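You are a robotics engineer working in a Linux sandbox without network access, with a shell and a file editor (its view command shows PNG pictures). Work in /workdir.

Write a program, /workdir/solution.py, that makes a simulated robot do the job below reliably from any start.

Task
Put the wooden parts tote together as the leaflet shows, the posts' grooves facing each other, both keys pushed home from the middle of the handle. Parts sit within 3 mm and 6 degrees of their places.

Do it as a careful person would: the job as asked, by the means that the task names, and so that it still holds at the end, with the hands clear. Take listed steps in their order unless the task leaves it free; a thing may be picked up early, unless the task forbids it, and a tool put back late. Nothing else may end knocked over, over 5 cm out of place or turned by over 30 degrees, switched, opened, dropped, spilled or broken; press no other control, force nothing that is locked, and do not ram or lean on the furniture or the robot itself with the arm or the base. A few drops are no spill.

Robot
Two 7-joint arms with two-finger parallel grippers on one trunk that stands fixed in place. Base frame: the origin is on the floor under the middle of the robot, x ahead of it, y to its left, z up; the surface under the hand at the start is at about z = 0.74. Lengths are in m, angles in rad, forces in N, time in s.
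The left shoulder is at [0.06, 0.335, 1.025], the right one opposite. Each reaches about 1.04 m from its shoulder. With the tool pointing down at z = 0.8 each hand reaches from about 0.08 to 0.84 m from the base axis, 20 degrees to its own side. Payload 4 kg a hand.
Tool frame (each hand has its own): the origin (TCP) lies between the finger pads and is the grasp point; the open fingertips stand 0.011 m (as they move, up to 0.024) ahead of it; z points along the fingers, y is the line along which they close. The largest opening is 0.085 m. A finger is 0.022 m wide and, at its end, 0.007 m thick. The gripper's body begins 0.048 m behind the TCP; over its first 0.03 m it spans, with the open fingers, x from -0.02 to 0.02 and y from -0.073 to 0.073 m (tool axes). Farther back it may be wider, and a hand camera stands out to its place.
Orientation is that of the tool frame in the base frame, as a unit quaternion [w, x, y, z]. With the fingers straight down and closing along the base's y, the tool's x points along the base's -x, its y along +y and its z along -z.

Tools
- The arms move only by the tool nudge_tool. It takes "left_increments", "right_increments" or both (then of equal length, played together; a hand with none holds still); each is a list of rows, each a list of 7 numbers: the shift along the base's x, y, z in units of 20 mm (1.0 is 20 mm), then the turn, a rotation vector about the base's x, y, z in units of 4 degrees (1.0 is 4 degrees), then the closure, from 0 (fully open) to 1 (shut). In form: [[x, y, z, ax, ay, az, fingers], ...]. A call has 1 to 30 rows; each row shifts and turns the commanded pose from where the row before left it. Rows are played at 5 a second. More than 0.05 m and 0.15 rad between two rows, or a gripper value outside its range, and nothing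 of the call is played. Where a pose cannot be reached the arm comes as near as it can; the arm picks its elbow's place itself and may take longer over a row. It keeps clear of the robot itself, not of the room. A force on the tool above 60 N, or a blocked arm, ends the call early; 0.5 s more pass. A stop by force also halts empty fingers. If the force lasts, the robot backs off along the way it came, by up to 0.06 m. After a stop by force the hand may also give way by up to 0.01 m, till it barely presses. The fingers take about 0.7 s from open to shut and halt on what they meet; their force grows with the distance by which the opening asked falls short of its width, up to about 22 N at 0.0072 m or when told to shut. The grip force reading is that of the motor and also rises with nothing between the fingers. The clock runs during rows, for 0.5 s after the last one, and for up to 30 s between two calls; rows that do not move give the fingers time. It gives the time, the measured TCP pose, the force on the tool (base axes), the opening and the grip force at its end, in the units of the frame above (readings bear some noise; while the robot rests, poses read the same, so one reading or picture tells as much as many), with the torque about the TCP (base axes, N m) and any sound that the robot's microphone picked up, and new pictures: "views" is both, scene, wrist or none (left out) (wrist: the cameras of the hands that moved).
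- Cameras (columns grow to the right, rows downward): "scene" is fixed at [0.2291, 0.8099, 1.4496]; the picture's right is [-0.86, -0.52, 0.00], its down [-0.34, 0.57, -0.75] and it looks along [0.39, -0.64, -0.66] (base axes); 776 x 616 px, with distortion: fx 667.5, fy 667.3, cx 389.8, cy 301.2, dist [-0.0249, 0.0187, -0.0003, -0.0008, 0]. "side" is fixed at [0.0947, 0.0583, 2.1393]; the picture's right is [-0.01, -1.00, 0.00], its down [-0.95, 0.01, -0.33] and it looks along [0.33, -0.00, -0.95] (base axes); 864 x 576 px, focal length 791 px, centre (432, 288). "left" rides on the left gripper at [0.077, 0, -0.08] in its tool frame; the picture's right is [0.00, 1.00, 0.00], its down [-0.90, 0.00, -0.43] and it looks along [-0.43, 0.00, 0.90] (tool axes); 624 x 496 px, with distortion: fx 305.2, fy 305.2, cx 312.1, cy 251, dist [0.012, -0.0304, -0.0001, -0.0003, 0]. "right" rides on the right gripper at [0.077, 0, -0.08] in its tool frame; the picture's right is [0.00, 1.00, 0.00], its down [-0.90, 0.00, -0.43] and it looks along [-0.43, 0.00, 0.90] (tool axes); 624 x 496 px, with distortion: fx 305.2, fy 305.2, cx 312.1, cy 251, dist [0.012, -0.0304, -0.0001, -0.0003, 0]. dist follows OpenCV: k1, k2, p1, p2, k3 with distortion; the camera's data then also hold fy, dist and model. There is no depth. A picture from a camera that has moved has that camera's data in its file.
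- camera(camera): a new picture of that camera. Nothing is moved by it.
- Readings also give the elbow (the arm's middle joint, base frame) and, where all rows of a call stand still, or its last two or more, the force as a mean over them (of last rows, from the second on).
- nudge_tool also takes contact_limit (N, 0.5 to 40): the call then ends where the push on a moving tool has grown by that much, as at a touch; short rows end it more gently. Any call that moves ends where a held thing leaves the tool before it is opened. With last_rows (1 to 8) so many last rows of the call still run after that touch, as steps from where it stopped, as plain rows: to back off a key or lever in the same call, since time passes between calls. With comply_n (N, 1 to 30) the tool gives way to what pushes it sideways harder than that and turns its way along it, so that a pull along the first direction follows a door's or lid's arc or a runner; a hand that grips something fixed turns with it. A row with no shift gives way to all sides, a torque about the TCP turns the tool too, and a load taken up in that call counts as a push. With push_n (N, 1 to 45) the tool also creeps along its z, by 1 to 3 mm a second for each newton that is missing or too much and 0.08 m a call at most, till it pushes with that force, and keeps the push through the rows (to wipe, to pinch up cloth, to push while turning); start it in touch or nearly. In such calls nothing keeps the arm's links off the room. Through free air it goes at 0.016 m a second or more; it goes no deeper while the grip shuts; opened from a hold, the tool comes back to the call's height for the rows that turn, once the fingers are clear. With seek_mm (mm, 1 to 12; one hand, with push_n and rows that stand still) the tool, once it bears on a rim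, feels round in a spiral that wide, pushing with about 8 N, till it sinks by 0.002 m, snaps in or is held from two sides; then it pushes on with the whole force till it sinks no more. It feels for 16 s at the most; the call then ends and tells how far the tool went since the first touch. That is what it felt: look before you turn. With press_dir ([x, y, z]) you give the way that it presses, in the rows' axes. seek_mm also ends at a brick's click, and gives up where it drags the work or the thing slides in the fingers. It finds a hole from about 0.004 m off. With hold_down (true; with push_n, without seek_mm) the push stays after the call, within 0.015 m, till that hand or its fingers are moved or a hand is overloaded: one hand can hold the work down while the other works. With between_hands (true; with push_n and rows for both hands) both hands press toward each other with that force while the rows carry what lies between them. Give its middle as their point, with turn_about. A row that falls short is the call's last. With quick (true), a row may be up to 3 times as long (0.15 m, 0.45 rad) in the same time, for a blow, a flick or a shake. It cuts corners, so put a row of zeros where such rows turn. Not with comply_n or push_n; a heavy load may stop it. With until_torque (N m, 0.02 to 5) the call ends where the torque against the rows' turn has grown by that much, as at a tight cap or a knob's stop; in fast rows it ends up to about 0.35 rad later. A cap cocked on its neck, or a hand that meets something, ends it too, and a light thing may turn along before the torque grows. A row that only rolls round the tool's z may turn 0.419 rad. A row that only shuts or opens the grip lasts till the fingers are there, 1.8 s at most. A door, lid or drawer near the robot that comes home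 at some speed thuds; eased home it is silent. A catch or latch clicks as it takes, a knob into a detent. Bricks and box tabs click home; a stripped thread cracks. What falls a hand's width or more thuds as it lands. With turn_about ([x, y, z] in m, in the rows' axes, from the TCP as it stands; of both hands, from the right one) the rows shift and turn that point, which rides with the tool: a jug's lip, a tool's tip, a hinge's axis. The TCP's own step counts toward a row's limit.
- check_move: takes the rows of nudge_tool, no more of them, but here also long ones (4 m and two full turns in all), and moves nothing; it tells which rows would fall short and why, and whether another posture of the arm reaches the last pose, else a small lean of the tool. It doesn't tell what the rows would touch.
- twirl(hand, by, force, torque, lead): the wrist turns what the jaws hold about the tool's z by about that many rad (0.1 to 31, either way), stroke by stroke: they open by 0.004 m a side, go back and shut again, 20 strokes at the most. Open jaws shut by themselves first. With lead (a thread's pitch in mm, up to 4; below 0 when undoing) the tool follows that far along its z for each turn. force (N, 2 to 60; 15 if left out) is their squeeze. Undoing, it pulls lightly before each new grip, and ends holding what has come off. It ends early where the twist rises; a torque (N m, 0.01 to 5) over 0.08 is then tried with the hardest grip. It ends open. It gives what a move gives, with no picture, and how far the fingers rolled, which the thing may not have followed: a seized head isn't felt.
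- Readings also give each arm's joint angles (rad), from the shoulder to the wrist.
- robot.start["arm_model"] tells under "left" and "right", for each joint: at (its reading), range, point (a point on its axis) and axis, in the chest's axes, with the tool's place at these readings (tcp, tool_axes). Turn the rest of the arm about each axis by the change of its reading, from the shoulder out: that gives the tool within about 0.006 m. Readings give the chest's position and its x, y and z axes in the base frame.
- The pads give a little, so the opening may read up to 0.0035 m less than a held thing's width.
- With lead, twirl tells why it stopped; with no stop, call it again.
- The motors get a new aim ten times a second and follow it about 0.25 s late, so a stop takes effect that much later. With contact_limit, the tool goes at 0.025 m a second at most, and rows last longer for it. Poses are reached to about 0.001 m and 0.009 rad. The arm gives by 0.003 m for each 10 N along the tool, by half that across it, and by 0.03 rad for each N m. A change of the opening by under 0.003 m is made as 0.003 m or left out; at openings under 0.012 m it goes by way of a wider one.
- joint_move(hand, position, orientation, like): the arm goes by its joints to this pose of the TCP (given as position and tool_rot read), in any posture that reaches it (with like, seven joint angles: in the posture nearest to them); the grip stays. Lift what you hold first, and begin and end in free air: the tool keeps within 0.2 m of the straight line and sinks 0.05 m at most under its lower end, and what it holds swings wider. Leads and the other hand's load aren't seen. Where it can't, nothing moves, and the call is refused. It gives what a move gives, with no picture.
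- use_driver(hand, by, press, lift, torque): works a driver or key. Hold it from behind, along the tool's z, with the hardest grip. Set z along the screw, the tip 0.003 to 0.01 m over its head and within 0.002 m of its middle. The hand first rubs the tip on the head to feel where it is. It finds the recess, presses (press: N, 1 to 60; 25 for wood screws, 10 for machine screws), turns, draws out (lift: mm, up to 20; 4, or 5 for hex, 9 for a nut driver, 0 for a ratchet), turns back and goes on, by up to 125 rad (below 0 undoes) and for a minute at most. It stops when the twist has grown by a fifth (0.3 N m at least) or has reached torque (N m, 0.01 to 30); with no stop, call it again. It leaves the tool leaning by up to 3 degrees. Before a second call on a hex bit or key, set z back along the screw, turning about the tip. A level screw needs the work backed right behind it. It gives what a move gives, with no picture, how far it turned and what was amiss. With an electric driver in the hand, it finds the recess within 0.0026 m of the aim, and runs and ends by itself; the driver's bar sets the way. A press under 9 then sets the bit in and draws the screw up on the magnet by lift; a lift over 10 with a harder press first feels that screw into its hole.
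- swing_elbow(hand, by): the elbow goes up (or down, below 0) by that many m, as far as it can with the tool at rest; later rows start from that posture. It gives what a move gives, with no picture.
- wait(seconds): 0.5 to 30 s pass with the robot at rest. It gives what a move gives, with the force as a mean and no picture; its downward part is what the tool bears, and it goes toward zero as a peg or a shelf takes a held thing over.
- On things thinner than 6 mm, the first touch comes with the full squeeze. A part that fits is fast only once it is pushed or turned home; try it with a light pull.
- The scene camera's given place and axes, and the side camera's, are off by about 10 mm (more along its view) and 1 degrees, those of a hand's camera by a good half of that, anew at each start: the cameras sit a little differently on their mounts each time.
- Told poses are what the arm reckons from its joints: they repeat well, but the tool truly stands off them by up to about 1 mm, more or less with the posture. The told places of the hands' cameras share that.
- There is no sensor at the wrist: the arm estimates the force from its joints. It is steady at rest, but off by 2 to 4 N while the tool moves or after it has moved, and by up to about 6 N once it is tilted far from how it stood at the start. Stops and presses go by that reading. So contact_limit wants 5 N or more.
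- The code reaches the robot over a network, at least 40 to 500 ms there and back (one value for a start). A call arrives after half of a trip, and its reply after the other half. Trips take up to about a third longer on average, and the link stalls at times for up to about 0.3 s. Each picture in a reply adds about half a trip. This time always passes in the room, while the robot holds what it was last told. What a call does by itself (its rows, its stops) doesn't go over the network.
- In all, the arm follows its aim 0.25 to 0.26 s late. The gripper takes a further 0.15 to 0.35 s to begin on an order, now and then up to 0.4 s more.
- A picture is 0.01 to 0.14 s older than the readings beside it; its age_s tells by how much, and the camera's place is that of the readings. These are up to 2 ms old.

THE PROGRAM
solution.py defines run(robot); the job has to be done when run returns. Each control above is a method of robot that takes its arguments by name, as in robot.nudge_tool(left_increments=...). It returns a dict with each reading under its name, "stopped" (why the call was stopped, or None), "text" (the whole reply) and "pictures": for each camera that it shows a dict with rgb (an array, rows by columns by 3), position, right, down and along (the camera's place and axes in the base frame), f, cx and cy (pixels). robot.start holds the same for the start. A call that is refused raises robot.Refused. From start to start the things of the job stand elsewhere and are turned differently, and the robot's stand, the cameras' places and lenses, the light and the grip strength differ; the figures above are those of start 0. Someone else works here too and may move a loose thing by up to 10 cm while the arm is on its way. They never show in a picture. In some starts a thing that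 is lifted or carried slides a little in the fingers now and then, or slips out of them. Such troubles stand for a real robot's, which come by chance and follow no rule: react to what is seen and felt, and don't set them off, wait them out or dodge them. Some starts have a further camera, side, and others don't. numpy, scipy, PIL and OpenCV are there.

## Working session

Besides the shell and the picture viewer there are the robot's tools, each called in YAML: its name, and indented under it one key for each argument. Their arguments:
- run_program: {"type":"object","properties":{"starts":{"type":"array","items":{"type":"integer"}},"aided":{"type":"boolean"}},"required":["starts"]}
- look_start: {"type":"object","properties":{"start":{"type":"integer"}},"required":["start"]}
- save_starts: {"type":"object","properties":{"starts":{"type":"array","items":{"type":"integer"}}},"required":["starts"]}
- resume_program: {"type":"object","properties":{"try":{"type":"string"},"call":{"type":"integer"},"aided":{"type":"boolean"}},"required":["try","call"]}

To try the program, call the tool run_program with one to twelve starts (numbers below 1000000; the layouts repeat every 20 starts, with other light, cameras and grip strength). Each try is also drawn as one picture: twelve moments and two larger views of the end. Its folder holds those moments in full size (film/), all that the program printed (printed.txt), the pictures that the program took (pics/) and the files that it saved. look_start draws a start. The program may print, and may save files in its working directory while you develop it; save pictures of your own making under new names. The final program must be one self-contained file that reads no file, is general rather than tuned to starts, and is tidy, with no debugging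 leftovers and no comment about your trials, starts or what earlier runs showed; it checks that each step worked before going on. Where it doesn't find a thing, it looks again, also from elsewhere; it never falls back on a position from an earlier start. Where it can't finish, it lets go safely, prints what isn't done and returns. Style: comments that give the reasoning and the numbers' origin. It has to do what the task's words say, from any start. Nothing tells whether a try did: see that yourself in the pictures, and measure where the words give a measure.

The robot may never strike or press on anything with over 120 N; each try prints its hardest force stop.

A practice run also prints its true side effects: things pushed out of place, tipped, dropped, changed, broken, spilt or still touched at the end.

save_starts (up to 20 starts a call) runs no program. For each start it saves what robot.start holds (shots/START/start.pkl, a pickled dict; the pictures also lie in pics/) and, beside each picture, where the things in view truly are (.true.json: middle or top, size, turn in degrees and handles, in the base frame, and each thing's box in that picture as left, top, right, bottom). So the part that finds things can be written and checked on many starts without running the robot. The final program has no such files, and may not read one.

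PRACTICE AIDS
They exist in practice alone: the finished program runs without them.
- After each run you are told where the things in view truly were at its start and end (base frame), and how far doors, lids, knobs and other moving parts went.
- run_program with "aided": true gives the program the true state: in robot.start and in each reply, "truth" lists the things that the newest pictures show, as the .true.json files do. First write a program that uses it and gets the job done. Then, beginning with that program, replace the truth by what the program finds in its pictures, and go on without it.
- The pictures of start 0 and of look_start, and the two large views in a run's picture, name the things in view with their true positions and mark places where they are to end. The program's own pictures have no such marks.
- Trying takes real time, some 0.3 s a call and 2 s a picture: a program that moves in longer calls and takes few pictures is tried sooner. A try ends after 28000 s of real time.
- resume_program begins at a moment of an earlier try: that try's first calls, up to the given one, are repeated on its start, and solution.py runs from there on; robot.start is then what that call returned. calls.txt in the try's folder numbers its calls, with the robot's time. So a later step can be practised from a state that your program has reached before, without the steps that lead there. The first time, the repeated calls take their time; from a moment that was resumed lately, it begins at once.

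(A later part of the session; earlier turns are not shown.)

```bash
cd /workdir; cat src/50_job.py
```

```text
# ---------------------------------------------------------------- the leaflet

class Seat:
    """A part's place in the tote, in the base's frame.

    The part goes in along `way` (in its own frame) by `stroke`.  It first meets the things of the
    kind `host` at its `joints`.  `play` is how loosely it sits once it is in.
    """

    def __init__(self, kind, pose, stroke, host, joints, play, way=-Z):
        self.kind, self.pose, self.stroke, self.host, self.play, self.way = kind, pose, stroke, host, play, way
        self.joints = np.array(joints, float)
        self.part = self.started = None
        self.steps = self.pushes = 0

    def poses(self):
        """All but the posts and keys fit either way round."""
        return [self.pose] if self.kind in (POST, KEY) else [self.pose, self.pose @ turn(Z, 180)]


def ends(y):
    return [(0, j * y, 0) for j in SIGNS]


def leaflet():
    """The seats of steps 2 to 9; the first step, the base, lies ready.  Within a step, the far seats come first."""
    x, y = CORNER
    across, panel_play = turn(Z, 90), (0.6, 0.5, 0.1, 0.1, 0.8, 0.3)
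    return [
        # Each post is turned so that its grooves face its two neighbours.
        *(Seat(POST, shift(i * x, j * y, 4) @ turn(Z, yaw), 14, BASE, [(11, 11, 0), (-11, -11, 0)], (0.3, 0.3, 0.1, 0.5, 0.5, 0.6))
          for i, j, yaw in ((1, 1, 180), (1, -1, 90), (-1, 1, -90), (-1, -1, 0))),
        Seat(LONG, shift(z=11.5), 6.5, BASE, ends(92), (0.3, 0.4, 0.1, 0.05, 0.6, 0.2)),
        *(Seat(END, shift(0, j * y, FLOOR) @ across, 80, POST, ends(54), panel_play) for j in SIGNS),
        *(Seat(SIDE, shift(i * x, 0, FLOOR), 80, POST, ends(99), panel_play) for i in SIGNS),
        *(Seat(SHORT, shift(0, 51 * j, FLOOR) @ across, 79, SIDE, ends(56), (0.5, 0.5, 0.1, 0.1, 0.8, 1)) for j in (1, -1, 0)),
        *(Seat(RAIL, shift(i * x, 0, 4 + POST_TOP), 13, POST, ends(y), (0.8, 0.8, 0.15, 0.1, 0.4, 0.3)) for i in SIGNS),
        Seat(HANDLE, shift(z=156), 32, END, ends(y), (0.8, 1.5, 0.2, 0.1, 0.5, 0.3)),
        # A key goes outward from the handle's middle, till its head lies against the tenon.
        *(Seat(KEY, turn(Z, yaw) @ shift(0, y - 2.9, 168), 25.2, END, [(3.8, 25, 4), (-3.8, 25, 4)], (0.8, 2, 0.6, 1, 1, 2), Y)
          for yaw in (0, 180))]


# ---------------------------------------------------------------- holds

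# How each kind is held to be set in: the axis along which the fingers close, the part's width there,
# the spot (x, y), how low the pads' lowest corner comes, and how much less that hold is liked.
HOLDS = {
    POST: [(X, 22, (0, 0), 66, 0), (Y, 22, (0, 0), 66, 0)],
    LONG: [(X, 6, (0, y), 38, abs(y) / 15) for y in (0, 25, -25)],
    END: [(X, 6, (0, 0), 140, 0), (Y, 22, (0, 0), 141, 0.5), *((X, 6, (0, j * 32), 86, 2) for j in SIGNS)],
    SIDE: [(X, 6, (0, y), 50, abs(y) / 15) for y in (0, 25, -25)],
    # The long divider crosses a short one's middle.
    SHORT: [(X, 6, (0, j * y), 41, y / 60) for y in (19, 25, 30, 35, 39) for j in SIGNS],
    RAIL: [(X, 22, (0, 0), -4, 0)],
    HANDLE: [(X, 36, (0, 0), -4, 0)],
    # The pads stay behind the head's face, which comes to lie against the tenon; the more so, the more they are tilted.
    KEY: [(X, 15.7, (0, -13.3 - back), 3, back / 4) for back in (0, 1.5, 4.2)]}

TILTS = (0, 12, -12, 24, -24, 35, -35, 45, -45)
SPARES = (20, 10, 5)      # the fingers open this much wider than a part to take it, as room allows
AJAR = 12                 # and this much to let go
HOVER = 45                # over a part or a seat, before the hand comes straight down


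def grasps(kind):
    """The holds of a kind at each tilt.  A tilt about the closing axis keeps the pads flat on the part."""
    for (axis, width, spot, lowest, cost), side, tilt in itertools.product(HOLDS[kind], SIGNS, TILTS):
        angle = np.radians(tilt)
        height = lowest + PAD_MIDDLE * np.cos(angle) + PAD_WIDTH / 2 * abs(np.sin(angle))
        tool = frame((*spot, height), side * axis, -Z) @ turn(Y, tilt) @ shift(z=PAD_MIDDLE - fingertip(width))
        yield Grasp(tool, width, cost + (tilt / 40) ** 2, FIRM)


def opened(width, spare):
    return hand_shape(round(min(width + spare, WIDEST)))


def way_off(tool):
    """The way by which the open fingers leave a part: upward between the pads, or backward if these lie nearly level."""
    return unit(Z - tool[:3, 1] * tool[2, 1]) if abs(tool[2, 1]) < 0.7 else -tool[:3, 2]


def deepest_hold(part, facing, strip, others, everything):
    """The hold on a strip of a part's surface that goes as deep as the things around it allow, or None.
    The strip is as wide as a pad, and given in a frame that faces as the tool is to."""
    tips = strip[:, 2].min() + 26
    while (held := strip[strip[:, 2] < tips]).size:
        low, high = held[:, 1].min(), held[:, 1].max()
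        pads = held[held[:, 1] < low + 0.6], held[held[:, 1] > high - 0.6]
        area, width = GRAIN ** 2 * min(map(len, pads)), high - low
        tool, lack = facing @ shift(0, (low + high) / 2, tips - fingertip(min(width, WIDEST))), 3
        if width < WIDEST - SPARES[-1] and area >= 30 and norm((pads[0].mean(0) - pads[1].mean(0))[::2]) < 4:
            lack = 1.3 - clearance(opened(width, SPARES[-1]), tool, everything, 2)
            lack = lack if lack > 0 else 1.3 - clearance(opened(width, 0), tool, others, 2)
            if lack <= 0:
                # A small patch, far from the part's middle, lets the part turn under its own weight.
                lever = norm(pads[0].mean(0)[::2] - carry(inv(facing) @ part.pose, middle_of(part.kind))[::2])
                return Grasp(inv(part.pose) @ tool, width, 1 + tool[2, 2] + (40 + lever) / area, area)
        tips -= (lack + 0.3) / max(-facing[2, 2], 0.4)
    return None


def loose_grasps(part, others):
    """Holds on any two opposite faces of a part, from above or aslant, all along it."""
    points, everything = carry(part.pose, surface(part.kind)[0]), join(others, part.solid)
    step = min(12, np.ptp(points, axis=0).max() / 7)
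    axes = [axis for axis in part.pose[:3, :3].T if abs(axis[2]) < 0.97]
    for closing, side, tilt in itertools.product(axes, SIGNS, range(-75, 76, 15)):
        facing = frame(points.mean(0), side * closing, closing * closing[2] - Z) @ turn(Y, tilt)
        local = carry(inv(facing), points)
        for x in np.arange(local[:, 0].min() - 4, local[:, 0].max() + 5, step) if facing[2, 2] < -0.2 else ():
            strip = local[abs(local[:, 0] - x) < PAD_WIDTH / 2] - x * X
            if grasp := deepest_hold(part, facing @ shift(x), strip, others, everything):
                yield grasp


# ---------------------------------------------------------------- planning

Take = namedtuple('Take', 'hand part grasp')
# The hand lets go `early`, by so many mm, where it has no room to take the part all the way.
Plan = namedtuple('Plan', 'hand part grasp seat pose early', defaults=[0])


class Planner(Cell):
    """Chooses hands and holds."""

    def short_of(self, seat, pose, by):
        """Where a part is when it has `by` still to go to its seat, if all sits where it should.  A key
        is kept 0.8 mm over the handle, in the middle of the room that the tenon's hole leaves it."""
        return self.base.pose @ pose @ shift(*-by * seat.way + 0.8 * Z * (seat.kind is KEY))

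    @staticmethod
    def pick_poses(take):
        """The tool over the part, on it, and with the part lifted a little."""
        tool = take.part.pose @ take.grasp.tool
        return take.hand.leaned(shift(*HOVER * way_off(tool)) @ tool), tool, shift(z=18) @ tool

    def place_poses(self, plan):
        """The tool over the seat, with the part about to enter, with it home, and drawn back."""
        hand, _, grasp, seat, pose, early = plan
        entry, home = (self.short_of(seat, pose, by) @ grasp.tool for by in (seat.stroke + 12, early))
        return hand.leaned(shift(z=18) @ entry), entry, home, hand.leaned(shift(z=HOVER + 10) @ home)

    def takes(self, parts):
        """All ways to take one of the parts that an arm can reach, each with its cost."""
        options = []
        for part in parts:
            loose = loose_grasps(part, self.obstacles(part)) if part.own.play[2] > 1 else []
            for grasp, hand in itertools.product([*grasps(part.kind), *loose], self.hands):
                take = Take(hand, part, grasp)
                if (part.pose @ grasp.tool)[2, 2] < -0.2:
                    tools = self.pick_poses(take)
                    strain = hand.strain(np.array(tools)).max() + hand.dislike(tools[0])
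                    options.append((strain + grasp.cost + norm(part.pose[:2, 3] - hand.shoulder[:2]) / 400, take))
        return sorted((option for option in options if option[0] < np.inf), key=lambda option: option[0])

    def plans(self, takes, seat):
        """Those of the takes that hold firmly and with which the hand also reaches a seat, the easiest first."""
        options = []
        takes = [(cost, take) for cost, take in takes if take.grasp.area >= FIRM * (0.3 if seat.kind is KEY else 1)]
        for (cost, take), pose in itertools.product(takes, seat.poses()):
            plan = Plan(*take, seat, pose)
            options.append((cost + 1.5 * take.hand.strain(np.array(self.place_poses(plan))).max(), plan))
        return [plan for cost, plan in sorted(options, key=lambda option: option[0]) if cost < np.inf]

    def spare(self, take):
        """By how much the fingers can open to come down on a part; 0 if they can't come down on it."""
        hand, part, grasp = take[:3]
        over, on, _ = self.pick_poses(Take(hand, part, grasp))
        way, everything = [over] + line(over, on, 8), join(self.obstacles(part), part.solid)
        return next((spare for spare in SPARES if self.is_clear(hand, opened(grasp.width, spare), way, everything, 1.2)), 0)

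    def can_place(self, plan, margin=2):
        hand, part, grasp = plan[:3]
        above, entry, home, away = self.place_poses(plan)
        others, seated = self.obstacles(part), part.kind.shape.at(home @ inv(grasp.tool))
        return (self.is_clear(hand, opened(grasp.width, 0), line(above, entry, 8) + line(entry, home, 8), others, margin)
                and self.is_clear(hand, opened(grasp.width, AJAR), [home] + line(home, away, 8), join(others, seated), margin))

    def can_carry(self, take, goal):
        """Whether a route leads from where a part now is to a tool pose, with the other arm parked."""
        hand, part, grasp = take[:3]
        shape = join(opened(grasp.width, 0), part.kind.shape.at(inv(grasp.tool)))
        parked = self.other(hand).body(self.parking(self.other(hand))).grown(25)
        start = self.lifted(shape, part.pose @ grasp.tool, self.obstacles(part))
        return bool(self.route(hand, shape, start, goal, join(self.obstacles(part), parked), hand.posture(start).roll))

    def placings(self, part, seat, hands):
        """The plans by which the hands could set a part in, once they had it."""
        takes = [(grasp.cost, Take(hand, part, grasp)) for hand in hands for grasp in grasps(part.kind)]
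        return filter(self.can_place, self.plans(takes, seat))

    def meetings(self, take, placings):
        """Poses in front of the robot to which a part can be carried, each with a plan by which the other
        hand takes it over there and sets it in."""
        giver, part, grasp = take
        taker, held, obstacles = self.other(giver), opened(grasp.width, AJAR), self.obstacles(part)
        turns = np.tile(SAME, (600, 1, 1))
        turns[:, :3, :3] = Rotation.random(len(turns), np.random.default_rng(0)).as_matrix()
        places = [shift(x, self.kit.pose[1, 3] + y, TABLE_Z + 330) for x in (400, 480) for y in (-100, 0, 100)]
        poses = np.concatenate([place @ turns @ shift(*-grasp.tool[:3, 3]) for place in places])
        giving = giver.strain(poses @ grasp.tool)
        for plan in placings:
            wide = opened(plan.grasp.width, SPARES[0])
            way = [plan.grasp.tool @ shift(z=-back) for back in range(0, 61, 10)]
            if plan.hand is taker and all(clearance(wide, tool, join(held.at(grasp.tool), part.kind.shape), 5) >= 5 for tool in way):
                strains = giving + np.maximum(*(taker.strain(poses @ tool) for tool in way[::6]))
                for k in np.argsort(strains)[:min(8, (strains < 1).sum())]:
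                    gives, takes = poses[k] @ grasp.tool, [poses[k] @ tool for tool in way]
                    if (self.is_clear(giver, held, [gives], obstacles, 30) and self.is_clear(taker, wide, takes, obstacles, 30)
                            and taker.arm_clearance(takes, giver.body(gives)) > 30 and self.can_carry(take, gives)):
                        yield poses[k], plan
                        break

    def stagings(self, take, placings, rest):
        """Poses on the bare mat, with a given side down, in which a key can be laid to be taken anew.  If it is
        upright, one of the placings must be able to take it from there."""
        hand, part, grasp = take
        if (rest @ grasp.tool)[2, 2] > -0.55:
            return
        obstacles = self.obstacles(part)
        spots = carry(self.kit.pose, [(x, y, 0) for x in range(-150, 111, 20) for y in range(-380, 381, 20)])
        # Nothing within 40 mm of a spot is as much as 7 mm high, so the fingers have room all round.
        standing = self.obstacles(part, *(thing for thing in self.board if thing.kind in (GREEN_MAT, RIM, SURROUNDINGS)))
        spots = spots[standing.distance(spots, 40) >= 40]
        lying = shift(z=0.5 - carry(rest, part.kind.shape.points)[:, 2].min()) @ rest
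        poses = np.array([shift(*spot) @ turn(Z, yaw) @ lying for spot in spots for yaw in range(0, 360, 30)])

        def strains(arm, tool):
            return np.maximum(arm.strain(poses @ tool), arm.strain(shift(z=HOVER) @ poses @ tool))
        onward = np.array([strains(plan.hand, plan.grasp.tool) + 0.1 * rank for rank, plan in enumerate(placings)])
        costs = strains(hand, grasp.tool) + (onward.min(0) if rest is SAME else strains(hand, inv(rest) @ turn(X, 180)))
        for k in np.argsort(costs)[:min(12, (costs < 3).sum())]:
            laid = Thing(part.kind, Link(poses[k]))
            tool = poses[k] @ grasp.tool
            if (all(self.is_clear(hand, opened(grasp.width, spare), [tool, shift(z=HOVER) @ tool], obstacles, 1) for spare in (0, AJAR))
                    and (rest is not SAME or self.spare(placings[onward[:, k].argmin()]._replace(part=laid)))
                    and self.can_carry(take, shift(z=HOVER) @ tool)):
                yield poses[k]

    def resting_place(self, take, origin):
        """Where to put down a part that can't be got any farther: back where it was, if the hand now gets there.
        Otherwise, hanging straight under the hand, on a bare spot, where it has the most room to fall over."""
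        hand, part, grasp = take
        obstacles, poses = self.obstacles(part), [origin]
        flat = [thing for thing in self.board if thing.kind in (GREEN_MAT, RIM, SURROUNDINGS)]
< truncated lines 250-574 >
...hand.aim, 4), contact_limit=15)
        raise Trouble(f'the {part.kind.name} would not go in')

    def find_hosts(self, plan, views):
        """A panel that leans by its own thickness has one edge where its model has the other, and a fit would settle for that."""
        for host in {host for _, host in self.hosts(plan.seat, plan.pose)} - {self.base}:
            leans = np.random.default_rng(0).normal(size=(400, 6)) * 1.3 * host.own.play - host.own.slack
            lean, gain = vote(views, self.things, host, leans)
            #DEV log('   host', host.kind.name, lean[:3].round(1), np.degrees(lean[3:]).round(1), round(gain), level=2)
            if gain > 10:
                host.own.slack = host.own.slack + lean

    def let_go(self, hand, pose, play):
        """Leaves the held part at a pose on the base."""
        part, hand.load = hand.load, None
        part.links = (*self.base.links, Link(pose, play))
        hand.set_gap(hand.width + AJAR)
        hand.move(hand.leaned(shift(z=HOVER + 10) @ hand.tool))

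    def place(self, plan):
        hand, part, _, seat, pose, _ = plan
        above, entry, home, away = self.place_poses(plan)
        self.travel(hand, above, onward=[entry, home, away])
        hand.move(*line(above, entry, 5), contact_limit=10)
        eyes = self.watch(plan)
        views = self.observe(part, eyes)
        if seat.kind is POST and read_grooves(views, self.things, part):
            raise Trouble("the post's grooves face another way")
        self.find_hosts(plan, views)
        if seat.kind is KEY:
            return self.start_key(plan, eyes)
        self.insert(plan, eyes)
        self.let_go(hand, pose, seat.play)
        if self.seen_in(seat, part, self.look(*eyes)) < 0.45 or not self.accept(seat, part):
            self.lose(part)
            raise Trouble(f'the {part.kind.name} was not seen to stay in its place')

    def seen_in(self, seat, part, views):
        """Fits a part to views of its seat, leaving it free to be stuck above that.  Returns the share of its edges that show."""
        part.own.set(part.own.home, np.maximum(seat.play, STUCK_PLAY))
        leans = np.linspace(-GROOVE_LEAN, GROOVE_LEAN, 21) if seat is self.groove else (-3, 0, 3)
        lifts = np.array([(0, 0, z, *np.radians([tip, lean]), 0) for z in range(31) for tip in range(-10, 11) for lean in leans])
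        lift, gain = vote(views, self.things, part, lifts)
        part.own.slack = lift * (gain > 25)
        fit(views, self.things, (4, 3), only=part)
        fit(views, self.things, (2, 1.5))
        #DEV log('  SITS', part.kind.name, round(borne_out(views, self.things, part), 2), part.own.slack[:3].round(2), np.degrees(part.own.slack[3:]).round(2), 'gain', round(gain))
        return borne_out(views, self.things, part)

    def accept(self, seat, part):
        """Counts a seat as filled if the part's middle is near enough to its place."""
        home, middle = part.own.home, shift(*middle_of(part.kind))
        if seat.kind is POST and not grooves_known(part):
            read_grooves(self.look_round((part.pose @ middle)[:3, 3], POST_TOP, 3), self.things, part)
        pose = part.own.pose
        length, degrees = apart(home @ middle, pose @ middle)
        if length < HOME_WITHIN[0] and degrees < HOME_WITHIN[1]:
            part.own.set(home, seat.play)
            part.own.slack = untwist(inv(home) @ pose)
            part.seat, seat.part = seat, part
        elif seat is self.groove and carry(twist(part.own.slack), seat.joints)[:, 2].max() < 3:
            seat.started = part
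        return bool(seat.part)

    # ---- the long divider, which a jolt can tip over in its groove till a short one crosses it

    def review_divider(self, part, views):
        """It is taken to stand straight unless the views show it otherwise."""
        seat = self.groove
        seat.part = seat.started = part.seat = None
        share = self.seen_in(seat, part, views)
        if share < 0.25:
            self.lose(part)
            raise Trouble('the long divider has left its groove')
        if share < 0.5:
            part.own.slack = np.zeros(6)
        if not self.accept(seat, part):
            raise Trouble('the long divider does not stand straight')

    def straighten(self, seat):
        """The fingers come down astride its top, wide enough for a lean either way, and shut where it ought to be."""
        part, wide = seat.started, 52
        obstacles, options = join(self.obstacles(part), part.solid), []
        for hand, grasp in itertools.product(self.hands, grasps(LONG)):
            on = self.base.pose @ part.own.home @ shift(z=10) @ grasp.tool
            way = [hand.leaned(shift(z=HOVER) @ on), on]
            cost = hand.strain(np.array(way)).max() + hand.dislike(way[0]) + grasp.cost
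            if cost < np.inf and self.is_clear(hand, opened(wide, 0), way, obstacles, 1.5):
                options.append((cost, Take(hand, part, grasp), way))
        if not options:
            seat.started = None
            raise Trouble('no hand has room to straighten the long divider')
        _, take, (over, on) = min(options, key=lambda option: option[0])
        hand = take.hand
        #DEV log('STRAIGHTEN', hand.name, take.grasp.tool[:3, 2].round(2), take.grasp.tool[:3, 3].round())
        self.travel(hand, over, wide, [on])
        self.look(hand)
        if self.close_on(take, hand.reading_for(hand.link.pose, on)):
            hand.set_gap(take.grasp.width + AJAR)
            hand.move(over)
        self.review_divider(part, self.look_at_tote())

    # ---- the keys

    def start_key(self, plan, eyes):
        """A key binds once its tapered tip is in the tenon, and from there on drags the loose frame along, either
        way.  So the hand that brought it only starts it, and lets go with the frame upright again."""
        hand, part, _, seat, pose, _ = plan
        hand.move(*line(hand.aim, self.bring(plan, -3), 4), contact_limit=15)
        self.observe(part, eyes)
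        self.poise(plan, SAME)
        for depth in (KEY_TIP + 2.5, KEY_TIP):
            hand.move(*line(hand.aim, self.bring(plan, depth), 1), contact_limit=6)
            #DEV log('  key to', depth, self.miss(plan, depth).round(2).tolist(), hand.force)
        seat.started = part
        self.let_go(hand, pose @ shift(y=KEY_TIP - seat.stroke), LOOSE_PLAY)

    def astride(self, seat, gap, stance):
        """The tool with one finger behind a key's tenon and the other a gap away, toward the handle's middle.  The
        tips stay over the shank, 0.7 mm above the top of the tenon's hole.  The stance is a tilt and a side."""
        tilt, side = stance
        tips = (0, TENON - gap / 2, 10.3 + 3.8 * abs(np.tan(np.radians(tilt))))
        return self.base.pose @ seat.pose @ frame(tips, side * Y, -Z) @ turn(Y, tilt) @ shift(z=-fingertip(gap))

    def press_key(self, seat):
        """Squeezes a started key home between the fingers, so that the push, which would tip the tote, is taken
        by the tenon's back.  The fingers shut toward their middle, so the hand moves along, stroke by stroke."""
        part, shut = seat.started, TENON + KEY_HEAD
        wide, outward = shut + seat.stroke + 12, shift(*6 * (self.base.pose @ seat.pose)[:3, 1])

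        def way(stance):
            on = outward @ self.astride(seat, wide, stance)
            return [shift(z=HOVER) @ on, on, self.astride(seat, shut, stance)]

        def cost(hand, stance):
            tools = way(stance)
            clear = self.is_clear(hand, opened(wide, 0), tools, self.obstacles(*self.parts), 5)
            return hand.strain(np.array(tools)).max() + (stance[0] / 20) ** 2 + norm(tools[1][:2, 3] - hand.shoulder[:2]) / 400 + 10 * (not clear)

        hand, stance = min(itertools.product(self.hands, itertools.product(TILTS[:7], SIGNS)), key=lambda choice: cost(*choice))
        over, on, _ = way(stance)
        #DEV log('PRESS', hand.name, stance, round(cost(hand, stance), 2))
        self.travel(hand, over, wide, [on])
        self.look(hand)
        if hand.move(*line(hand.tool, hand.reading_for(hand.link.pose, on), 5), contact_limit=8):
            hand.move(over)
            raise Trouble('the fingers did not get astride the key')
        gap = shut + seat.stroke - KEY_TIP + 2
        hand.play([hand.reading_for(hand.link.pose, self.astride(seat, gap, stance))] * 3, gap=gap)
        for _ in range(14):
            # The full squeeze takes an opening 7.2 mm under the width; the frame leans 2 mm ahead of each stroke.
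            gap = hand.gap
            hand.move(hand.reading_for(hand.link.pose, self.astride(seat, max(gap - 4, shut), stance)))
            hand.set_gap(gap - 9.5)
            #DEV log('  squeezed', round(gap, 1), round(hand.gap, 1), 'grip', _N[2][hand.name + '_finger_force'], hand.force)
            if hand.gap > gap - 0.25 or hand.gap < shut - PAD_GIVE:
                break
        gap = hand.gap
        hand.move(hand.reading_for(hand.link.pose, self.astride(seat, max(gap, shut), stance)))
        hand.set_gap(max(gap, shut) + AJAR)
        hand.move(hand.leaned(shift(z=HOVER) @ hand.tool))
        if not shut - PAD_GIVE < gap < shut + seat.stroke - 1:
            seat.started = None
            self.lose(part)
            raise Trouble('the key has missed its hole')
        part.own.set(seat.pose @ shift(y=min(shut - gap, 0)), seat.play)
        if gap > shut + 1.2:
            raise Trouble(f'the key is stuck {gap - shut:.0f} mm short of home')
        part.seat, seat.part = seat, part

    # ---- the whole

    def holder(self):
        return next((hand for hand in self.hands if hand.load), None)

    def look_at_tote(self):
        return self.look_round(carry(self.base.pose, 80 * Z), 150, 4)

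    def recover(self, lost):
        """Looks for a lost part around where it last was.  By the tote, it may be in its seat, where its
        colour would not give it away, and it may have jolted the long divider."""
        near = carry(inv(self.kit.pose) @ lost.pose, middle_of(lost.kind))
        views = self.look_at_tote() if norm(near[:2]) < 250 else []
        seat = next(seat for seat in self.seats if seat.kind is lost.kind and not seat.part)
        part = Thing(lost.kind, *self.base.links, Link(seat.pose, seat.play))
        self.parts.append(part)
        if views and self.seen_in(seat, part, views) > 0.6:
            self.accept(seat, part)
        else:
            self.parts.remove(part)
            self.search(lost.kind, [(*np.clip(near, *TABLE_SPAN)[:2], 0)], views)
        self.lost.remove(lost)
        if views and seat is not self.groove and self.groove.part and not self.crossing.part:
            self.review_divider(self.groove.part, views)

    def fetch(self, seat, parts):
        """Gets one of the parts into a hand; first of all one that has fallen on the tote."""
        if seat is self.crossing:
            self.review_divider(self.groove.part, self.look_at_tote())
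        fallen = [part for part in parts if (abs(carry(inv(self.base.pose), part.solid.points)[:, :2]) < BASE_SIZE / 2).all(1).any()]
        take = self.first_take(fallen, seat) or self.first_take(parts, seat)
        if not take:
            return self.drag(parts[-1])
        #DEV log('PLAN', seat.kind.name, seat.pose[:2, 3].round(), take.hand.name, 'from', take.part.own.home[:2, 3].round(), 'tool z', take.grasp.tool[:3, 2].round(2), 'y', take.grasp.tool[:3, 1].round(2), 'at', take.grasp.tool[:3, 3].round(), 'area', take.grasp.area)
        self.pick(take)

    def deliver(self, hand, seat):
        """Sets in the part that a hand holds, or else gets it a step nearer to that.  A part that is let go
        early has at least half of its way behind it, and drops the rest in its joints."""
        take = Take(hand, hand.load, hand.grasp)
        if len(hand.mishaps) - self.mishaps_before >= 4:
            return self.put_by(hand)
        for early, plan in itertools.product(range(0, int(min(seat.stroke / 2, 15)) + 1, 3), self.plans([(0, take)], seat)):
            plan = plan._replace(early=early)
            if self.can_place(plan, 1) and self.can_carry(plan, self.place_poses(plan)[0]):
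                #DEV if early: log('EARLY', early)
                return self.place(plan)
        for _, pose, plan in self.detours([take], seat):
            return self.hand_over(hand, pose, plan) if plan else self.lay_down(hand, pose)
        return self.put_by(hand)

    def advance(self, seat):
        """Takes the next step toward filling a seat, from however things stand."""
        parts = [part for part in self.parts if part.kind is seat.kind and not part.seat]
        if self.preparations:
            self.preparations[0]()
            del self.preparations[0]
        elif self.holder():
            self.deliver(self.holder(), seat)
        elif self.lost:
            self.recover(self.lost[0])
        elif seat.started:
            (self.press_key if seat.kind is KEY else self.straighten)(seat)
        elif parts:
            self.fetch(seat, parts)
        elif not (self.search(seat.kind, SWEEP) or self.search(seat.kind, np.add(SWEEP, (60, 90, 0)))):
            raise Impasse(f'no {seat.kind.name} was found on the table')

    def build(self):
        """Fills the seats in their order.  Whatever goes wrong, the hands first get clear."""
        shaken = False
        while seat := next((seat for seat in self.seats if not seat.part), None):
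            #DEV checkpoint(self) if not self.holder() and not self.preparations else None
            seat.steps += 1
            if seat.steps > MOST_STEPS:
                raise Impasse(f'the {seat.kind.name} could not be set in')
            try:
                for hand in self.hands if shaken else []:
                    self.rise(hand)
                shaken = False
                self.advance(seat)
                for hand in self.hands:
                    if hand.flipped and not hand.load:
                        self.unflip(hand)
            except Trouble as trouble:
                print(f'Setback: {trouble}.')
                #DEV log('TROUBLE', trouble)
                shaken = True
            for hand in self.hands:
                hand.mishaps = [] if seat.part else hand.mishaps + [hand.goal] * shaken
        #DEV final(self)

    def withdraw(self):
        for hand in self.hands:
            self.rise(hand)
        if self.holder():
            self.put_by(self.holder())
        for hand in sorted(self.hands, key=lambda hand: -hand.tool[2, 3]):
            self.travel(hand, self.parking(hand))


def run(robot):
    job = Job(robot)
    for stage in (job.build, job.withdraw):
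        try:
            stage()
        except (Trouble, Impasse) as trouble:
            print(f'Stopped: {trouble}.')
    missing = [seat.kind.name for seat in job.seats if not seat.part]
    print('Not set in: ' + ', '.join(missing) if missing else 'The tote is complete.')
```

```bash
cd /workdir; sed -n 245,580p src/50_job.py
```

```text
        """Where to put down a part that can't be got any farther: back where it was, if the hand now gets there.
        Otherwise, hanging straight under the hand, on a bare spot, where it has the most room to fall over."""
        hand, part, grasp = take
        obstacles, poses = self.obstacles(part), [origin]
        flat = [thing for thing in self.board if thing.kind in (GREEN_MAT, RIM, SURROUNDINGS)]
        spots = carry(self.kit.pose, [(x, y, -BOARD * (y > 400)) for x in range(-140, 111, 25) for y in range(-380, 521, 25)])
        rooms = self.obstacles(part, *flat).distance(spots, 120)
        depth = max(carry(inv(grasp.tool), part.kind.shape.points)[:, 2].max(), fingertip(grasp.width)) + 1.5
        for spot, yaw in itertools.product(spots[np.argsort(-rooms)], range(0, 360, 45)):
            poses.append(shift(*spot + depth * Z) @ turn(Z, yaw) @ turn(X, 180) @ inv(grasp.tool))
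        for pose in poses:
            tools = [pose @ grasp.tool, shift(z=HOVER) @ pose @ grasp.tool]
            if (hand.strain(np.array(tools)).max() < np.inf and self.is_clear(hand, opened(grasp.width, SPARES[-1]), tools, obstacles, 0.5)
                    and (pose is origin or clearance(part.kind.shape, pose, obstacles, 1) > 0.5) and self.can_carry(take, tools[1])):
                return pose
        return origin

    def slides(self, part):
        """Level moves of a part that meet nothing and keep it on the table; first those after which there are the most ways to take it."""
        others, pose, options = self.obstacles(part), part.own.pose, []
        raised = shift(z=2.5) @ part.pose
        least = min(clearance(part.kind.shape, raised, others, 1), 0.5) - 0.5
        for bearing in range(0, 360, 30):
            moves = np.outer(np.arange(3, 91, 3), carry(turn(Z, bearing), X))
            free = list(itertools.takewhile(lambda move: (
                clearance(part.kind.shape, shift(*move) @ raised, others, 1) > least
                and (move + carry(pose, middle_of(part.kind)))[0] > TABLE_SPAN[0, 0] + 35), moves))
            for move in free[len(free) // 2::max(len(free) // 2 - 1, 1)] if len(free) > 3 else ():
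                part.own.put(shift(*move) @ pose)
                takes = (take for _, take in self.takes([part]) if self.spare(take))
                options.append((len(list(itertools.islice(takes, 8))) - abs(norm(move) - 50) / 30 - move[0] / 100, move))
                part.own.put(pose)
        return [move for _, move in sorted(options, key=lambda option: -option[0])]

    def touches(self, part, move):
        """Hands, and poses for them, with the shut fingertips on top of a part and room for a move; near its middle first."""
        others, solid, shut = self.obstacles(part), part.solid, hand_shape(0)
        points, normals, _ = skin(part.kind)
        tops = carry(part.pose, points[unit(normals) @ part.pose[2, :3] > 0.6])
        tops = tops[np.argsort(norm(tops - carry(part.pose, middle_of(part.kind)), axis=1) - 2 * tops[:, 2])][::10]
        turns = [turn(Z, bearing) @ turn(Y, tilt) @ turn(Z, roll) @ turn(X, 180) for tilt in (0, 20, 40)
                 for bearing in range(0, 360, 45 if tilt else 360) for roll in range(0, 360, 45)]
        for top in tops:
            tools = shift(*top) @ turns @ shift(z=-fingertip(0))
            options = [(strain + tool[2, 2], hand, tool) for hand in self.hands
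                       for tool, strain in zip(tools, hand.strain(tools) + hand.strain(shift(*move) @ tools)) if strain < 2]
            for _, hand, tool in sorted(options, key=lambda option: option[0] + option[1].dislike(option[2])):
                on = next((on for on in (shift(z=z) @ tool for z in np.arange(0, 10, 0.5)) if clearance(shut, on, solid, 1) > 0), None)
                if on is not None:
                    way = line(hand.leaned(shift(z=HOVER) @ on), on, 8) + line(on, shift(*move) @ on, 8)
                    if self.is_clear(hand, shut, way, others, 3):
                        yield hand, on

    def detours(self, takes, seat):
        """Where no hold serves both to take a part and to set it in: a take, a pose to carry the part to, and the
        plan of the hand that takes it over there, or None if it is laid down.  A key that isn't
        upright and can't be handed over is laid on its back or a side, to be turned farther next time."""
        takes = list(itertools.islice(takes, 40 if seat.kind is KEY else 120))
        if takes:
            placings = list(self.placings(takes[0].part, seat, self.hands))
            rests = resting_turns()[:4] if seat.kind is KEY and placings else []
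            for rest in rests[:1] + [None] + rests[1:]:
                for take in takes:
                    if rest is None:
                        yield from ((take, pose, plan) for pose, plan in self.meetings(take, placings))
                    else:
                        yield from ((take, pose, None) for pose in self.stagings(take, placings, rest))

    def first_take(self, parts, seat):
        """The easiest way to take one of the parts so that it can be set in, at once or by a detour; or None."""
        takes = self.takes(parts)
        for plan in self.plans(takes, seat):
            if self.can_place(plan) and self.spare(plan) and self.can_carry(plan, self.place_poses(plan)[0]):
                return Take(*plan[:3])
        for part in parts[::-1]:
            for take, _, _ in self.detours((take for _, take in takes if take.part is part and self.spare(take)), seat):
                return take
        return None


# ---------------------------------------------------------------- the job

MOST_STEPS = 30           # at one seat, before the job is given up; two to four do when all goes well
STUCK_PLAY = (1, 1, 3, 3, 2, 1)     # a part that hasn't gone home is still guided by its joints
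HOME_WITHIN = 2.8, 5      # mm and degrees; the task allows 3 and 6
GROOVE_LEAN = 16          # degrees; so far the long divider can fall over in its groove
TENON, KEY_HEAD = 6, 13   # their thicknesses as the fingers read them
KEY_TIP = 3.5             # how far a key goes in before it binds


class Job(Planner):
    def __init__(self, robot):
        super().__init__(robot)
        self.seats = leaflet()
        self.groove, self.crossing = (next(seat for seat in self.seats if seat.kind is kind) for kind in (LONG, SHORT))
        self.preparations = [self.find_kit, self.survey, self.find_leaflet]
        self.origin, self.mishaps_before = None, 0      # as the held part was taken up

    # ---- taking a part

    def confirm(self, part, hand):
        """Looks at a part from just above it.  Someone may have moved it."""
        before, views = part.pose, self.look(hand)
        in_sight = fit(views, self.things)[part].expected > 12
        #DEV log('  pick look', part.own.slack[:3].round(2), np.degrees(part.own.slack[3:]).round(2), 'arm', hand.link.slack[:3].round(2))
        if part.kind is POST and read_grooves(views, self.things, part):
            raise Trouble("the post's grooves face another way")
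        length, degrees = apart(before, part.pose)
        if in_sight and borne_out(views, self.things, part) < 0.5 or length > 4 or degrees > 8:
            self.lose(part)
            raise Trouble(f'the {part.kind.name} is not where it was')

    def close_on(self, take, tool):
        """Slides the open fingers over a part and shuts them.  Where that fails they are drawn back."""
        hand, part, grasp = take[:3]
        start, gap = hand.tool, hand.gap
        if not hand.move(*line(hand.tool, tool, 6), contact_limit=8):
            hand.set_gap(0)
            if -PAD_GIVE < hand.gap - grasp.width < 2:
                return True
            hand.set_gap(gap)
        hand.move(start)
        return False

    def pick(self, take):
        hand, part, grasp = take
        over, on, _ = self.pick_poses(take)
        self.travel(hand, over, min(grasp.width + self.spare(take), WIDEST), [on])
        self.confirm(part, hand)
        if not self.close_on(take, hand.reading_for(hand.link.pose, part.pose @ grasp.tool)):
            self.lose(part)
            raise Trouble(f'the fingers missed the {part.kind.name}')
        self.origin, self.mishaps_before = part.pose, len(hand.mishaps)
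        hand.hold(part, grasp)
        self.rise(hand)

    def observe(self, part, eyes):
        """Looks at a held part and at the tote.  The part may have slid or turned between the pads."""
        views, start = self.look(*eyes), part.own.pose
        slides = np.array([(x, 0, z, 0, np.radians(tilt), 0) for x in range(-8, 9) for z in range(-8, 17)
                           for tilt in np.arange(-8, 8.1, 0.8)])

        def trial(guess):
            part.own.home, part.own.slack = part.own.home @ guess, part.own.slack * (0, 1, 0, 1, 0, 1)
            slide, gain = vote(views, self.things, part, slides)
            if gain > 5:
                part.own.home = part.own.home @ twist(slide)
            #DEV log('   slide', slide[[0, 2]], np.degrees(slide[4]).round(1), round(gain), level=2)

        trial(SAME)
        fit(views, self.things)
        share = borne_out(views, self.things, part)
        if share < 0.55:
            results = []
            for x, tilt in itertools.product((0, 15, -15), range(-45, 46, 15)):
                part.own.put(start)
                trial(shift(x) @ turn(Y, tilt))
                found, expected = fit(views, self.things, only=part)[part]
                results.append((2 * found - expected, part.own.pose))
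            part.own.put(max(results, key=lambda result: result[0])[1])
            fit(views, self.things)
            share = borne_out(views, self.things, part)
        #DEV log('  observe', round(share, 2), 'moved', untwist(inv(start) @ part.own.pose)[:3].round(1), np.degrees(untwist(inv(start) @ part.own.pose)[3:]).round(1), 'base', self.base.own.slack[:2].round(2))
        if share < 0.4:
            part.own.put(start)
            raise Trouble(f'the {part.kind.name} is not in the fingers as it was')
        # A slide within the pads' plane is for good; across it, the pads still hold the part as they did.
        part.own.home = part.own.home @ twist(part.own.slack * (1, 0, 1, 0, 1, 0))
        part.own.slack = part.own.slack * (0, 1, 0, 1, 0, 1)
        return views

    def hand_over(self, giver, pose, plan):
        """Passes a part to the other hand, at a pose in front of the robot."""
        part, taker = giver.load, plan.hand
        #DEV log('HANDOVER', giver.name, plan.grasp.tool[:3, 3].round(), plan.grasp.tool[:3, 2].round(2))
        self.park(taker)
        self.travel(giver, pose @ giver.grasp.tool)
        taker.set_gap(plan.grasp.width + SPARES[0])
        self.follow(taker, self.way_to(taker, part.pose @ plan.grasp.tool @ shift(z=-60), True))
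        self.observe(part, self.hands)
        if apart(pose, part.pose)[0] > 10 or apart(pose, part.pose)[1] > 8:
            raise Trouble(f'the {part.kind.name} has turned in the fingers')
        taker.move(taker.reading_for(taker.link.pose, part.pose @ plan.grasp.tool @ shift(z=-45)))
        if not self.close_on(plan, taker.reading_for(taker.link.pose, part.pose @ plan.grasp.tool)):
            raise Trouble(f'the {taker.name} hand missed the {part.kind.name}')
        giver.load = None
        taker.hold(part, plan.grasp)
        giver.set_gap(min(giver.width + AJAR, WIDEST))
        giver.move(*line(giver.tool, giver.tool @ shift(z=-50), 10))

    def lay_down(self, hand, pose):
        """Lowers a held part to a pose, or till it touches, and lets go."""
        part = hand.load
        #DEV log('LAY', hand.name, (inv(self.kit.pose) @ pose)[:3, 3].round(), 'up', pose[2, :3].round(2))
        tool = hand.reading_for(part.pose, pose)
        self.travel(hand, shift(z=HOVER - 6) @ self.lifted(self.in_hand(hand), tool, self.obstacles()))
        hand.move(*line(hand.tool, shift(z=8) @ tool, 5), *line(shift(z=8) @ tool, tool, 2), contact_limit=6)
        hand.load = None
        part.links = self.kit, Link(inv(self.kit.pose) @ pose, LOOSE_PLAY)
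        if apart(hand.tool, tool)[0] > 3:
            self.lose(part)
        hand.set_gap(min(hand.width + AJAR, WIDEST))
        hand.move(hand.leaned(shift(*HOVER * way_off(tool)) @ hand.tool))

    def put_by(self, hand):
        part = hand.load
        self.lay_down(hand, self.resting_place(Take(hand, part, hand.grasp), self.origin))
        if part in self.parts:
            self.lose(part)

    def drag(self, part):
        """Slides a part that no hand can take to where there is more room, under the shut fingertips.  They
        are sent 2.5 mm too deep, which the arm's give turns into a press of about 8 N."""
        choice = next(((*touch, move) for move in self.slides(part)[:8] for touch in self.touches(part, move)), None)
        if not choice:
            self.lose(part)
            raise Trouble(f'no hand can take or shift the {part.kind.name} where it lies')
        hand, on, move = choice
        #DEV log('DRAG', part.kind.name, hand.name, move.round(), 'tool z', on[:3, 2].round(2), 'at', carry(inv(part.pose), carry(on, fingertip(0) * Z)).round())
        self.travel(hand, hand.leaned(shift(z=HOVER) @ on), 0, [on, shift(*move) @ on])
        self.confirm(part, hand)
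        on = shift(z=-2.5) @ hand.reading_for(hand.link.pose, on)
        if not hand.move(*line(hand.tool, on, 4), contact_limit=16):
            hand.move(*line(on, shift(*move) @ on, 4), contact_limit=16)
        part.own.put(shift(*(hand.tool - on)[:2, 3]) @ part.own.pose)
        self.lose(part)
        hand.mishaps.append(on)
        hand.move(hand.leaned(shift(z=HOVER) @ hand.tool))

    # ---- setting it in

    def hosts(self, seat, pose):
        """Each joint's point at the moment of entry, and the thing that it enters."""
        points = carry(self.short_of(seat, pose, seat.stroke), seat.joints)
        built = [thing for thing in self.things if thing.kind is seat.host and (thing.seat or thing is self.base)]
        return [(point, min(built, key=lambda thing: norm((thing.pose[:3, 3] - point)[:2]))) for point in points]

    def target(self, seat, pose, depth):
        """Where the part should be when it is `depth` deep in its joints, these being where they were last seen."""
        points, moves = [], []
        for point, host in self.hosts(seat, pose):
            ideal = chained(host.links[:-1]) @ host.own.home if host.seat else host.pose
            points.append(point)
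            moves.append(carry(host.pose @ inv(ideal), point) - point)
        span = points[0] - points[1]
        yaw = angle_about(Z, span, span + moves[0] - moves[1])
        return shift(*np.mean(moves, 0)) @ turn(Z, yaw, np.mean(points, 0)) @ self.short_of(seat, pose, seat.stroke - depth)

    def miss(self, plan, depth):
        """How far each joint of the part is from where it should be at a depth, in the seat's axes."""
        _, part, _, seat, pose, _ = plan
        return carry(inv(self.target(seat, pose, depth)) @ part.pose, seat.joints) - seat.joints

    def bring(self, plan, depth, offset=SAME):
        """The tool reading that has the part at a depth in its joints."""
        hand, part, _, seat, pose, _ = plan
        return hand.reading_for(part.pose, self.target(seat, pose, depth) @ offset)

    def watch(self, plan):
        """Brings the free hand's camera to where it tells the most about the joints, beside the carrying hand's."""
        hand, part, _, seat, pose, _ = plan
        watcher = self.other(hand)
        if watcher.gap < WIDEST - 3:
            watcher.set_gap(WIDEST)
        hosts = self.hosts(seat, pose)
        trial = Link(SAME, ARM_PLAY)
        columns, firmness = unknowns([trial] + [link for thing in self.things for link in thing.links])
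        errors = np.concatenate([leverage(part.links, np.tile(point, (3, 1)), np.eye(3), columns)
                                 - leverage(host.links, np.tile(point, (3, 1)), np.eye(3), columns) for point, host in hosts])

        def knowledge(view):
            marks = Marks(view, self.things)
            slopes = marks.slopes(columns) * marks.weight[:, None] / MARK_ERROR
            return slopes.T @ slopes

        def doubt(tool):
            trial.home = tool
            hands = join(hand.shape, hand_shape(85).at(tool)).grown(2)
            known = own + knowledge(View(watcher.picture, hands, trial, watcher.mount))
            return np.sqrt(np.trace(errors @ np.linalg.solve(known, errors.T)) / len(errors))

        firmness[columns[part.own]][[0, 2]] = 5 ** -2       # the part may have slid by several mm
        own = np.diag(firmness) + knowledge(View(hand.picture, hand.shape.grown(2), hand.link, hand.mount))
        stroke = [self.other_arm(watcher).at(shift(*(tool - hand.tool)[:3, 3])) for tool in self.place_poses(plan)]
        middle = np.mean([point for point, _ in hosts], 0)
        goals = list(self.vantages(watcher, middle, (190, 240, 300, 360), (20, 35, 50), keep_free=stroke))
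        goals.sort(key=lambda tool: doubt(tool) * (1 + 0.15 * watcher.strain(tool) + 0.5 * watcher.dislike(tool)))
        #DEV log('  watch', len(goals), 'doubt', [round(float(doubt(g)), 2) for g in goals[:1] + goals[-1:]], goals and (carry(goals[0], CAMERA[:3, 3]) - middle).round())
        return [hand, watcher] if self.try_travel(watcher, goals) else [hand]

    def poise(self, plan, offset):
        """Stands the part 1 mm before its joints.  The joints of the arm stick, and don't follow a small
        correction, so each try is a fresh approach from 2 mm off."""
        hand, part, _, seat, pose, _ = plan
        for k in range(3):
            tool = self.bring(plan, -1.2, offset)
            back = carry(turn(Z, 137 * k), (1.5, 0, 0)) - 2 * part.pose[:3, :3] @ seat.way
            hand.move(shift(*back) @ tool, tool)
            miss = carry(inv(self.target(seat, pose, -1.2) @ offset) @ part.pose, seat.joints) - seat.joints
            #DEV log('   poise', miss.round(2).tolist(), level=2)
            if abs(miss * (1 - abs(seat.way))).max() < 0.4 + 0.15 * k:
                break

    def push(self, plan, eyes, offset):
        """One try at the joints.  Returns whether the part went home."""
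        hand, part, _, seat, _, early = plan
        self.poise(plan, offset)
        # Each edge that a part has to pass is met slowly; in between it just slides.
        for depth, step in ((4, 1), (seat.stroke + (-early or 2.5), 3)):
            hand.move(*line(hand.aim, self.bring(plan, depth, offset if step == 1 else SAME), step), contact_limit=6)
            #DEV log('  pushed to', depth, self.miss(plan, min(depth, seat.stroke)).round(2).tolist(), hand.force)
            if self.miss(plan, min(depth, seat.stroke))[:, 2].max() > 2.5:
                break
        self.observe(part, eyes)
        #DEV log('  seen', self.miss(plan, seat.stroke).round(2).tolist())
        # No rim lies this near a seat, so from here the part sinks home by itself.
        return self.miss(plan, seat.stroke - early)[:, 2].max() < min(seat.stroke / 2, 4)

    def insert(self, plan, eyes):
        """Gets a part home.  Where it lands on a rim instead, it is drawn back, seen anew and tried a little aside."""
        hand, part, _, seat, _, _ = plan
        for _ in range(3):
            hand.move(*line(hand.aim, self.bring(plan, -3), 4), contact_limit=15)
            self.observe(part, eyes)
            if not self.can_place(plan._replace(grasp=hand.grasp), 0.3):
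                raise Trouble(f'the {part.kind.name} has slid too far in the fingers')
            seat.pushes += 1
            if self.push(plan, eyes, shift(*carry(turn(Z, 137 * seat.pushes), 0.5 * (seat.pushes > 2) * X))):
                return
            hand.move(*line(hand.aim, shift(z=3 - self.miss(plan, 0)[:, 2].min()) @ hand.aim, 4), contact_limit=15)
        raise Trouble(f'the {part.kind.name} would not go in')

    def find_hosts(self, plan, views):
        """A panel that leans by its own thickness has one edge where its model has the other, and a fit would settle for that."""
        for host in {host for _, host in self.hosts(plan.seat, plan.pose)} - {self.base}:
            leans = np.random.default_rng(0).normal(size=(400, 6)) * 1.3 * host.own.play - host.own.slack
```

```bash
cd /workdir; cat /tmp/m3_?.txt | sort -n | awk '{ if ($7=="None" || $7+0>2.5 || $8=="None" || ($6=="err" && $7+0>2.5) || ($7=="err" && ($8=="None" || $8+0>2.5))) print }'; cat dev/x_drop.py; cat dev/x.sh; ls dev
```

```text
0 014_start32 107 tote post err 999 best 999 n 5 t 3
7 015_start41 1016 locate handle err 999 best 999 n 15 t 10
8 015_start41 1117 locate handle err 999 best 999 n 10 t 7
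12 015_start41 982 tote handle err 999 best 999 n 5 t 5
29 015_start42 350 tote end panel err None best 272.2 n 5 t 7
30 015_start42 886 tote side panel err None best 4.3 n 5 t 6
49 015_start52 1770 locate top rail err 6.6 best 0.9 n 14 t 13
64 015_start53 1456 locate handle err 999 best 999 n 11 t 14
73 015_start57 255 locate post err 8.0 best 4.0 n 6 t 7
# practice: lets parts fall on purpose, to exercise the recovery
_follow = Cell.follow
_DROP = {}
def _fol(self, hand, path):
    if 'rng' not in _DROP:
        _DROP['rng'] = r = np.random.default_rng(int(self.robot.start['pictures']['left']['rgb'].sum()) if 'state' not in OPTS else 0)
        _DROP['seats'] = {k for k in range(len(self.seats)) if r.random() < (0.14 if k < 4 else 0.33 if k < 15 else 0.15) and 'state' not in OPTS}
        log('DROPS', _DROP['seats'])
    k = next((k for k, s in enumerate(self.seats) if not s.part), None)
    if hand.load and path and k in _DROP['seats'] and len(path) > 3:
        _DROP['seats'].remove(k)
        cut = int(_DROP['rng'].integers(1, len(path) - (6 if hand.load.kind is KEY and len(path) > 9 else 1)))
        _follow(self, hand, path[:cut])
        log('DROP', hand.load.kind.name, carry(inv(self.kit.pose) @ hand.load.pose, middle_of(hand.load.kind)).round())
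        part, hand.load = hand.load, None
        part.links = (Link(part.pose),)
        hand.play(path[cut:cut + 2], gap=min(hand.width + 10, 85))
        hand.move(hand.aim)
        self.lose(part)
        raise Trouble(f'the {part.kind.name} slipped out (on purpose)')
    return _follow(self, hand, path)
Cell.follow = _fol
_fetch = _Job.fetch
def _f(self, seat, parts):
    try: return _fetch(self, seat, parts)
    except Trouble as t:
        if 'no hand can take' in str(t):
            _DROP['none'] = _DROP.get('none', 0) + 1
            if _DROP['none'] > 1: log('FATAL', t); truth('fatal'); raise SystemError(str(t))
        raise
_Job.fetch = _f
# practice: tips the long divider over in its groove
_adv = _Job.advance
def _tip(self):
    part = self.groove.part; opts = []
    for hand, grasp in itertools.product(self.hands, grasps(LONG)):
        on = self.base.pose @ part.own.home @ shift(z=14) @ grasp.tool
        way = [hand.leaned(shift(z=HOVER) @ on), on]
        if self.is_clear(hand, opened(52, 0), way, self.obstacles(), 2): opts.append((hand.strain(np.array(way)).max() + grasp.cost, hand, way))
    _, hand, (over, on) = min(opts, key=lambda o: o[0])
    self.travel(hand, over, 20, [on]); s = _DROP['rng'].choice([-1, 1])
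    hand.move(*line(over, on, 6), *line(on, shift(18 * s) @ on, 3), contact_limit=8); hand.move(shift(13 * s, 0, HOVER) @ on)
    log('TIPPED')
def _a(self, seat):
    if 'rng' in _DROP and 'tip' not in _DROP: _DROP['tip'] = _DROP['rng'].random() < 0.4
    if _DROP.get('tip') and seat is self.crossing and not self.holder():
        _DROP['tip'] = False; _tip(self)
    return _adv(self, seat)
_Job.advance = _a
#!/bin/bash
# mock on all distinct kit places
cd /workdir/dev
(python3 mock.py ${1:-0} 0 1 2 4 5 8 > /tmp/m1.txt 2>&1 &  python3 mock.py ${1:-0} 9 10 12 13 18 7 17 > /tmp/m2.txt 2>&1; wait)
grep -h "^start\|TROUBLE\|Error\|views" /tmp/m1.txt /tmp/m2.txt | cut -c1-200
a1.py
c1.py
c2.py
c3.py
cover.py
crop.py
d1.pkl
d2.pkl
drops.py
e1.py
e2.py
e3.py
e4.py
ed.py
f1.py
f2.py
f3.py
f4.py
fit1.pkl
fit2.pkl
fit3.pkl
fitdims.py
g1.py
g2.py
g3.py
g4.py
g5.py
geo.py
h1.py
h2.py
h3.py
hooks.py
k1.py
k2.py
k3.py
k4.py
k5.py
l1.py
l2.py
l3.py
l4.py
l5.py
m1.py
m2.py
m3.py
m4.py
m5.py
mock.py
motiontest.py
o1.py
p1.py
pmodel.py
q1.py
q2.py
replay.py
show.py
sol.py
src_014
src_015
src_017
st.py
starts.py
sumry.sh
t1.py
t2.py
t3.py
t4.py
t5.py
vis.py
w1.py
w2.py
w3.py
w4.py
why.py
x.sh
x_drop.py
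x_fatal.py
x_near.py
x_once.py
```

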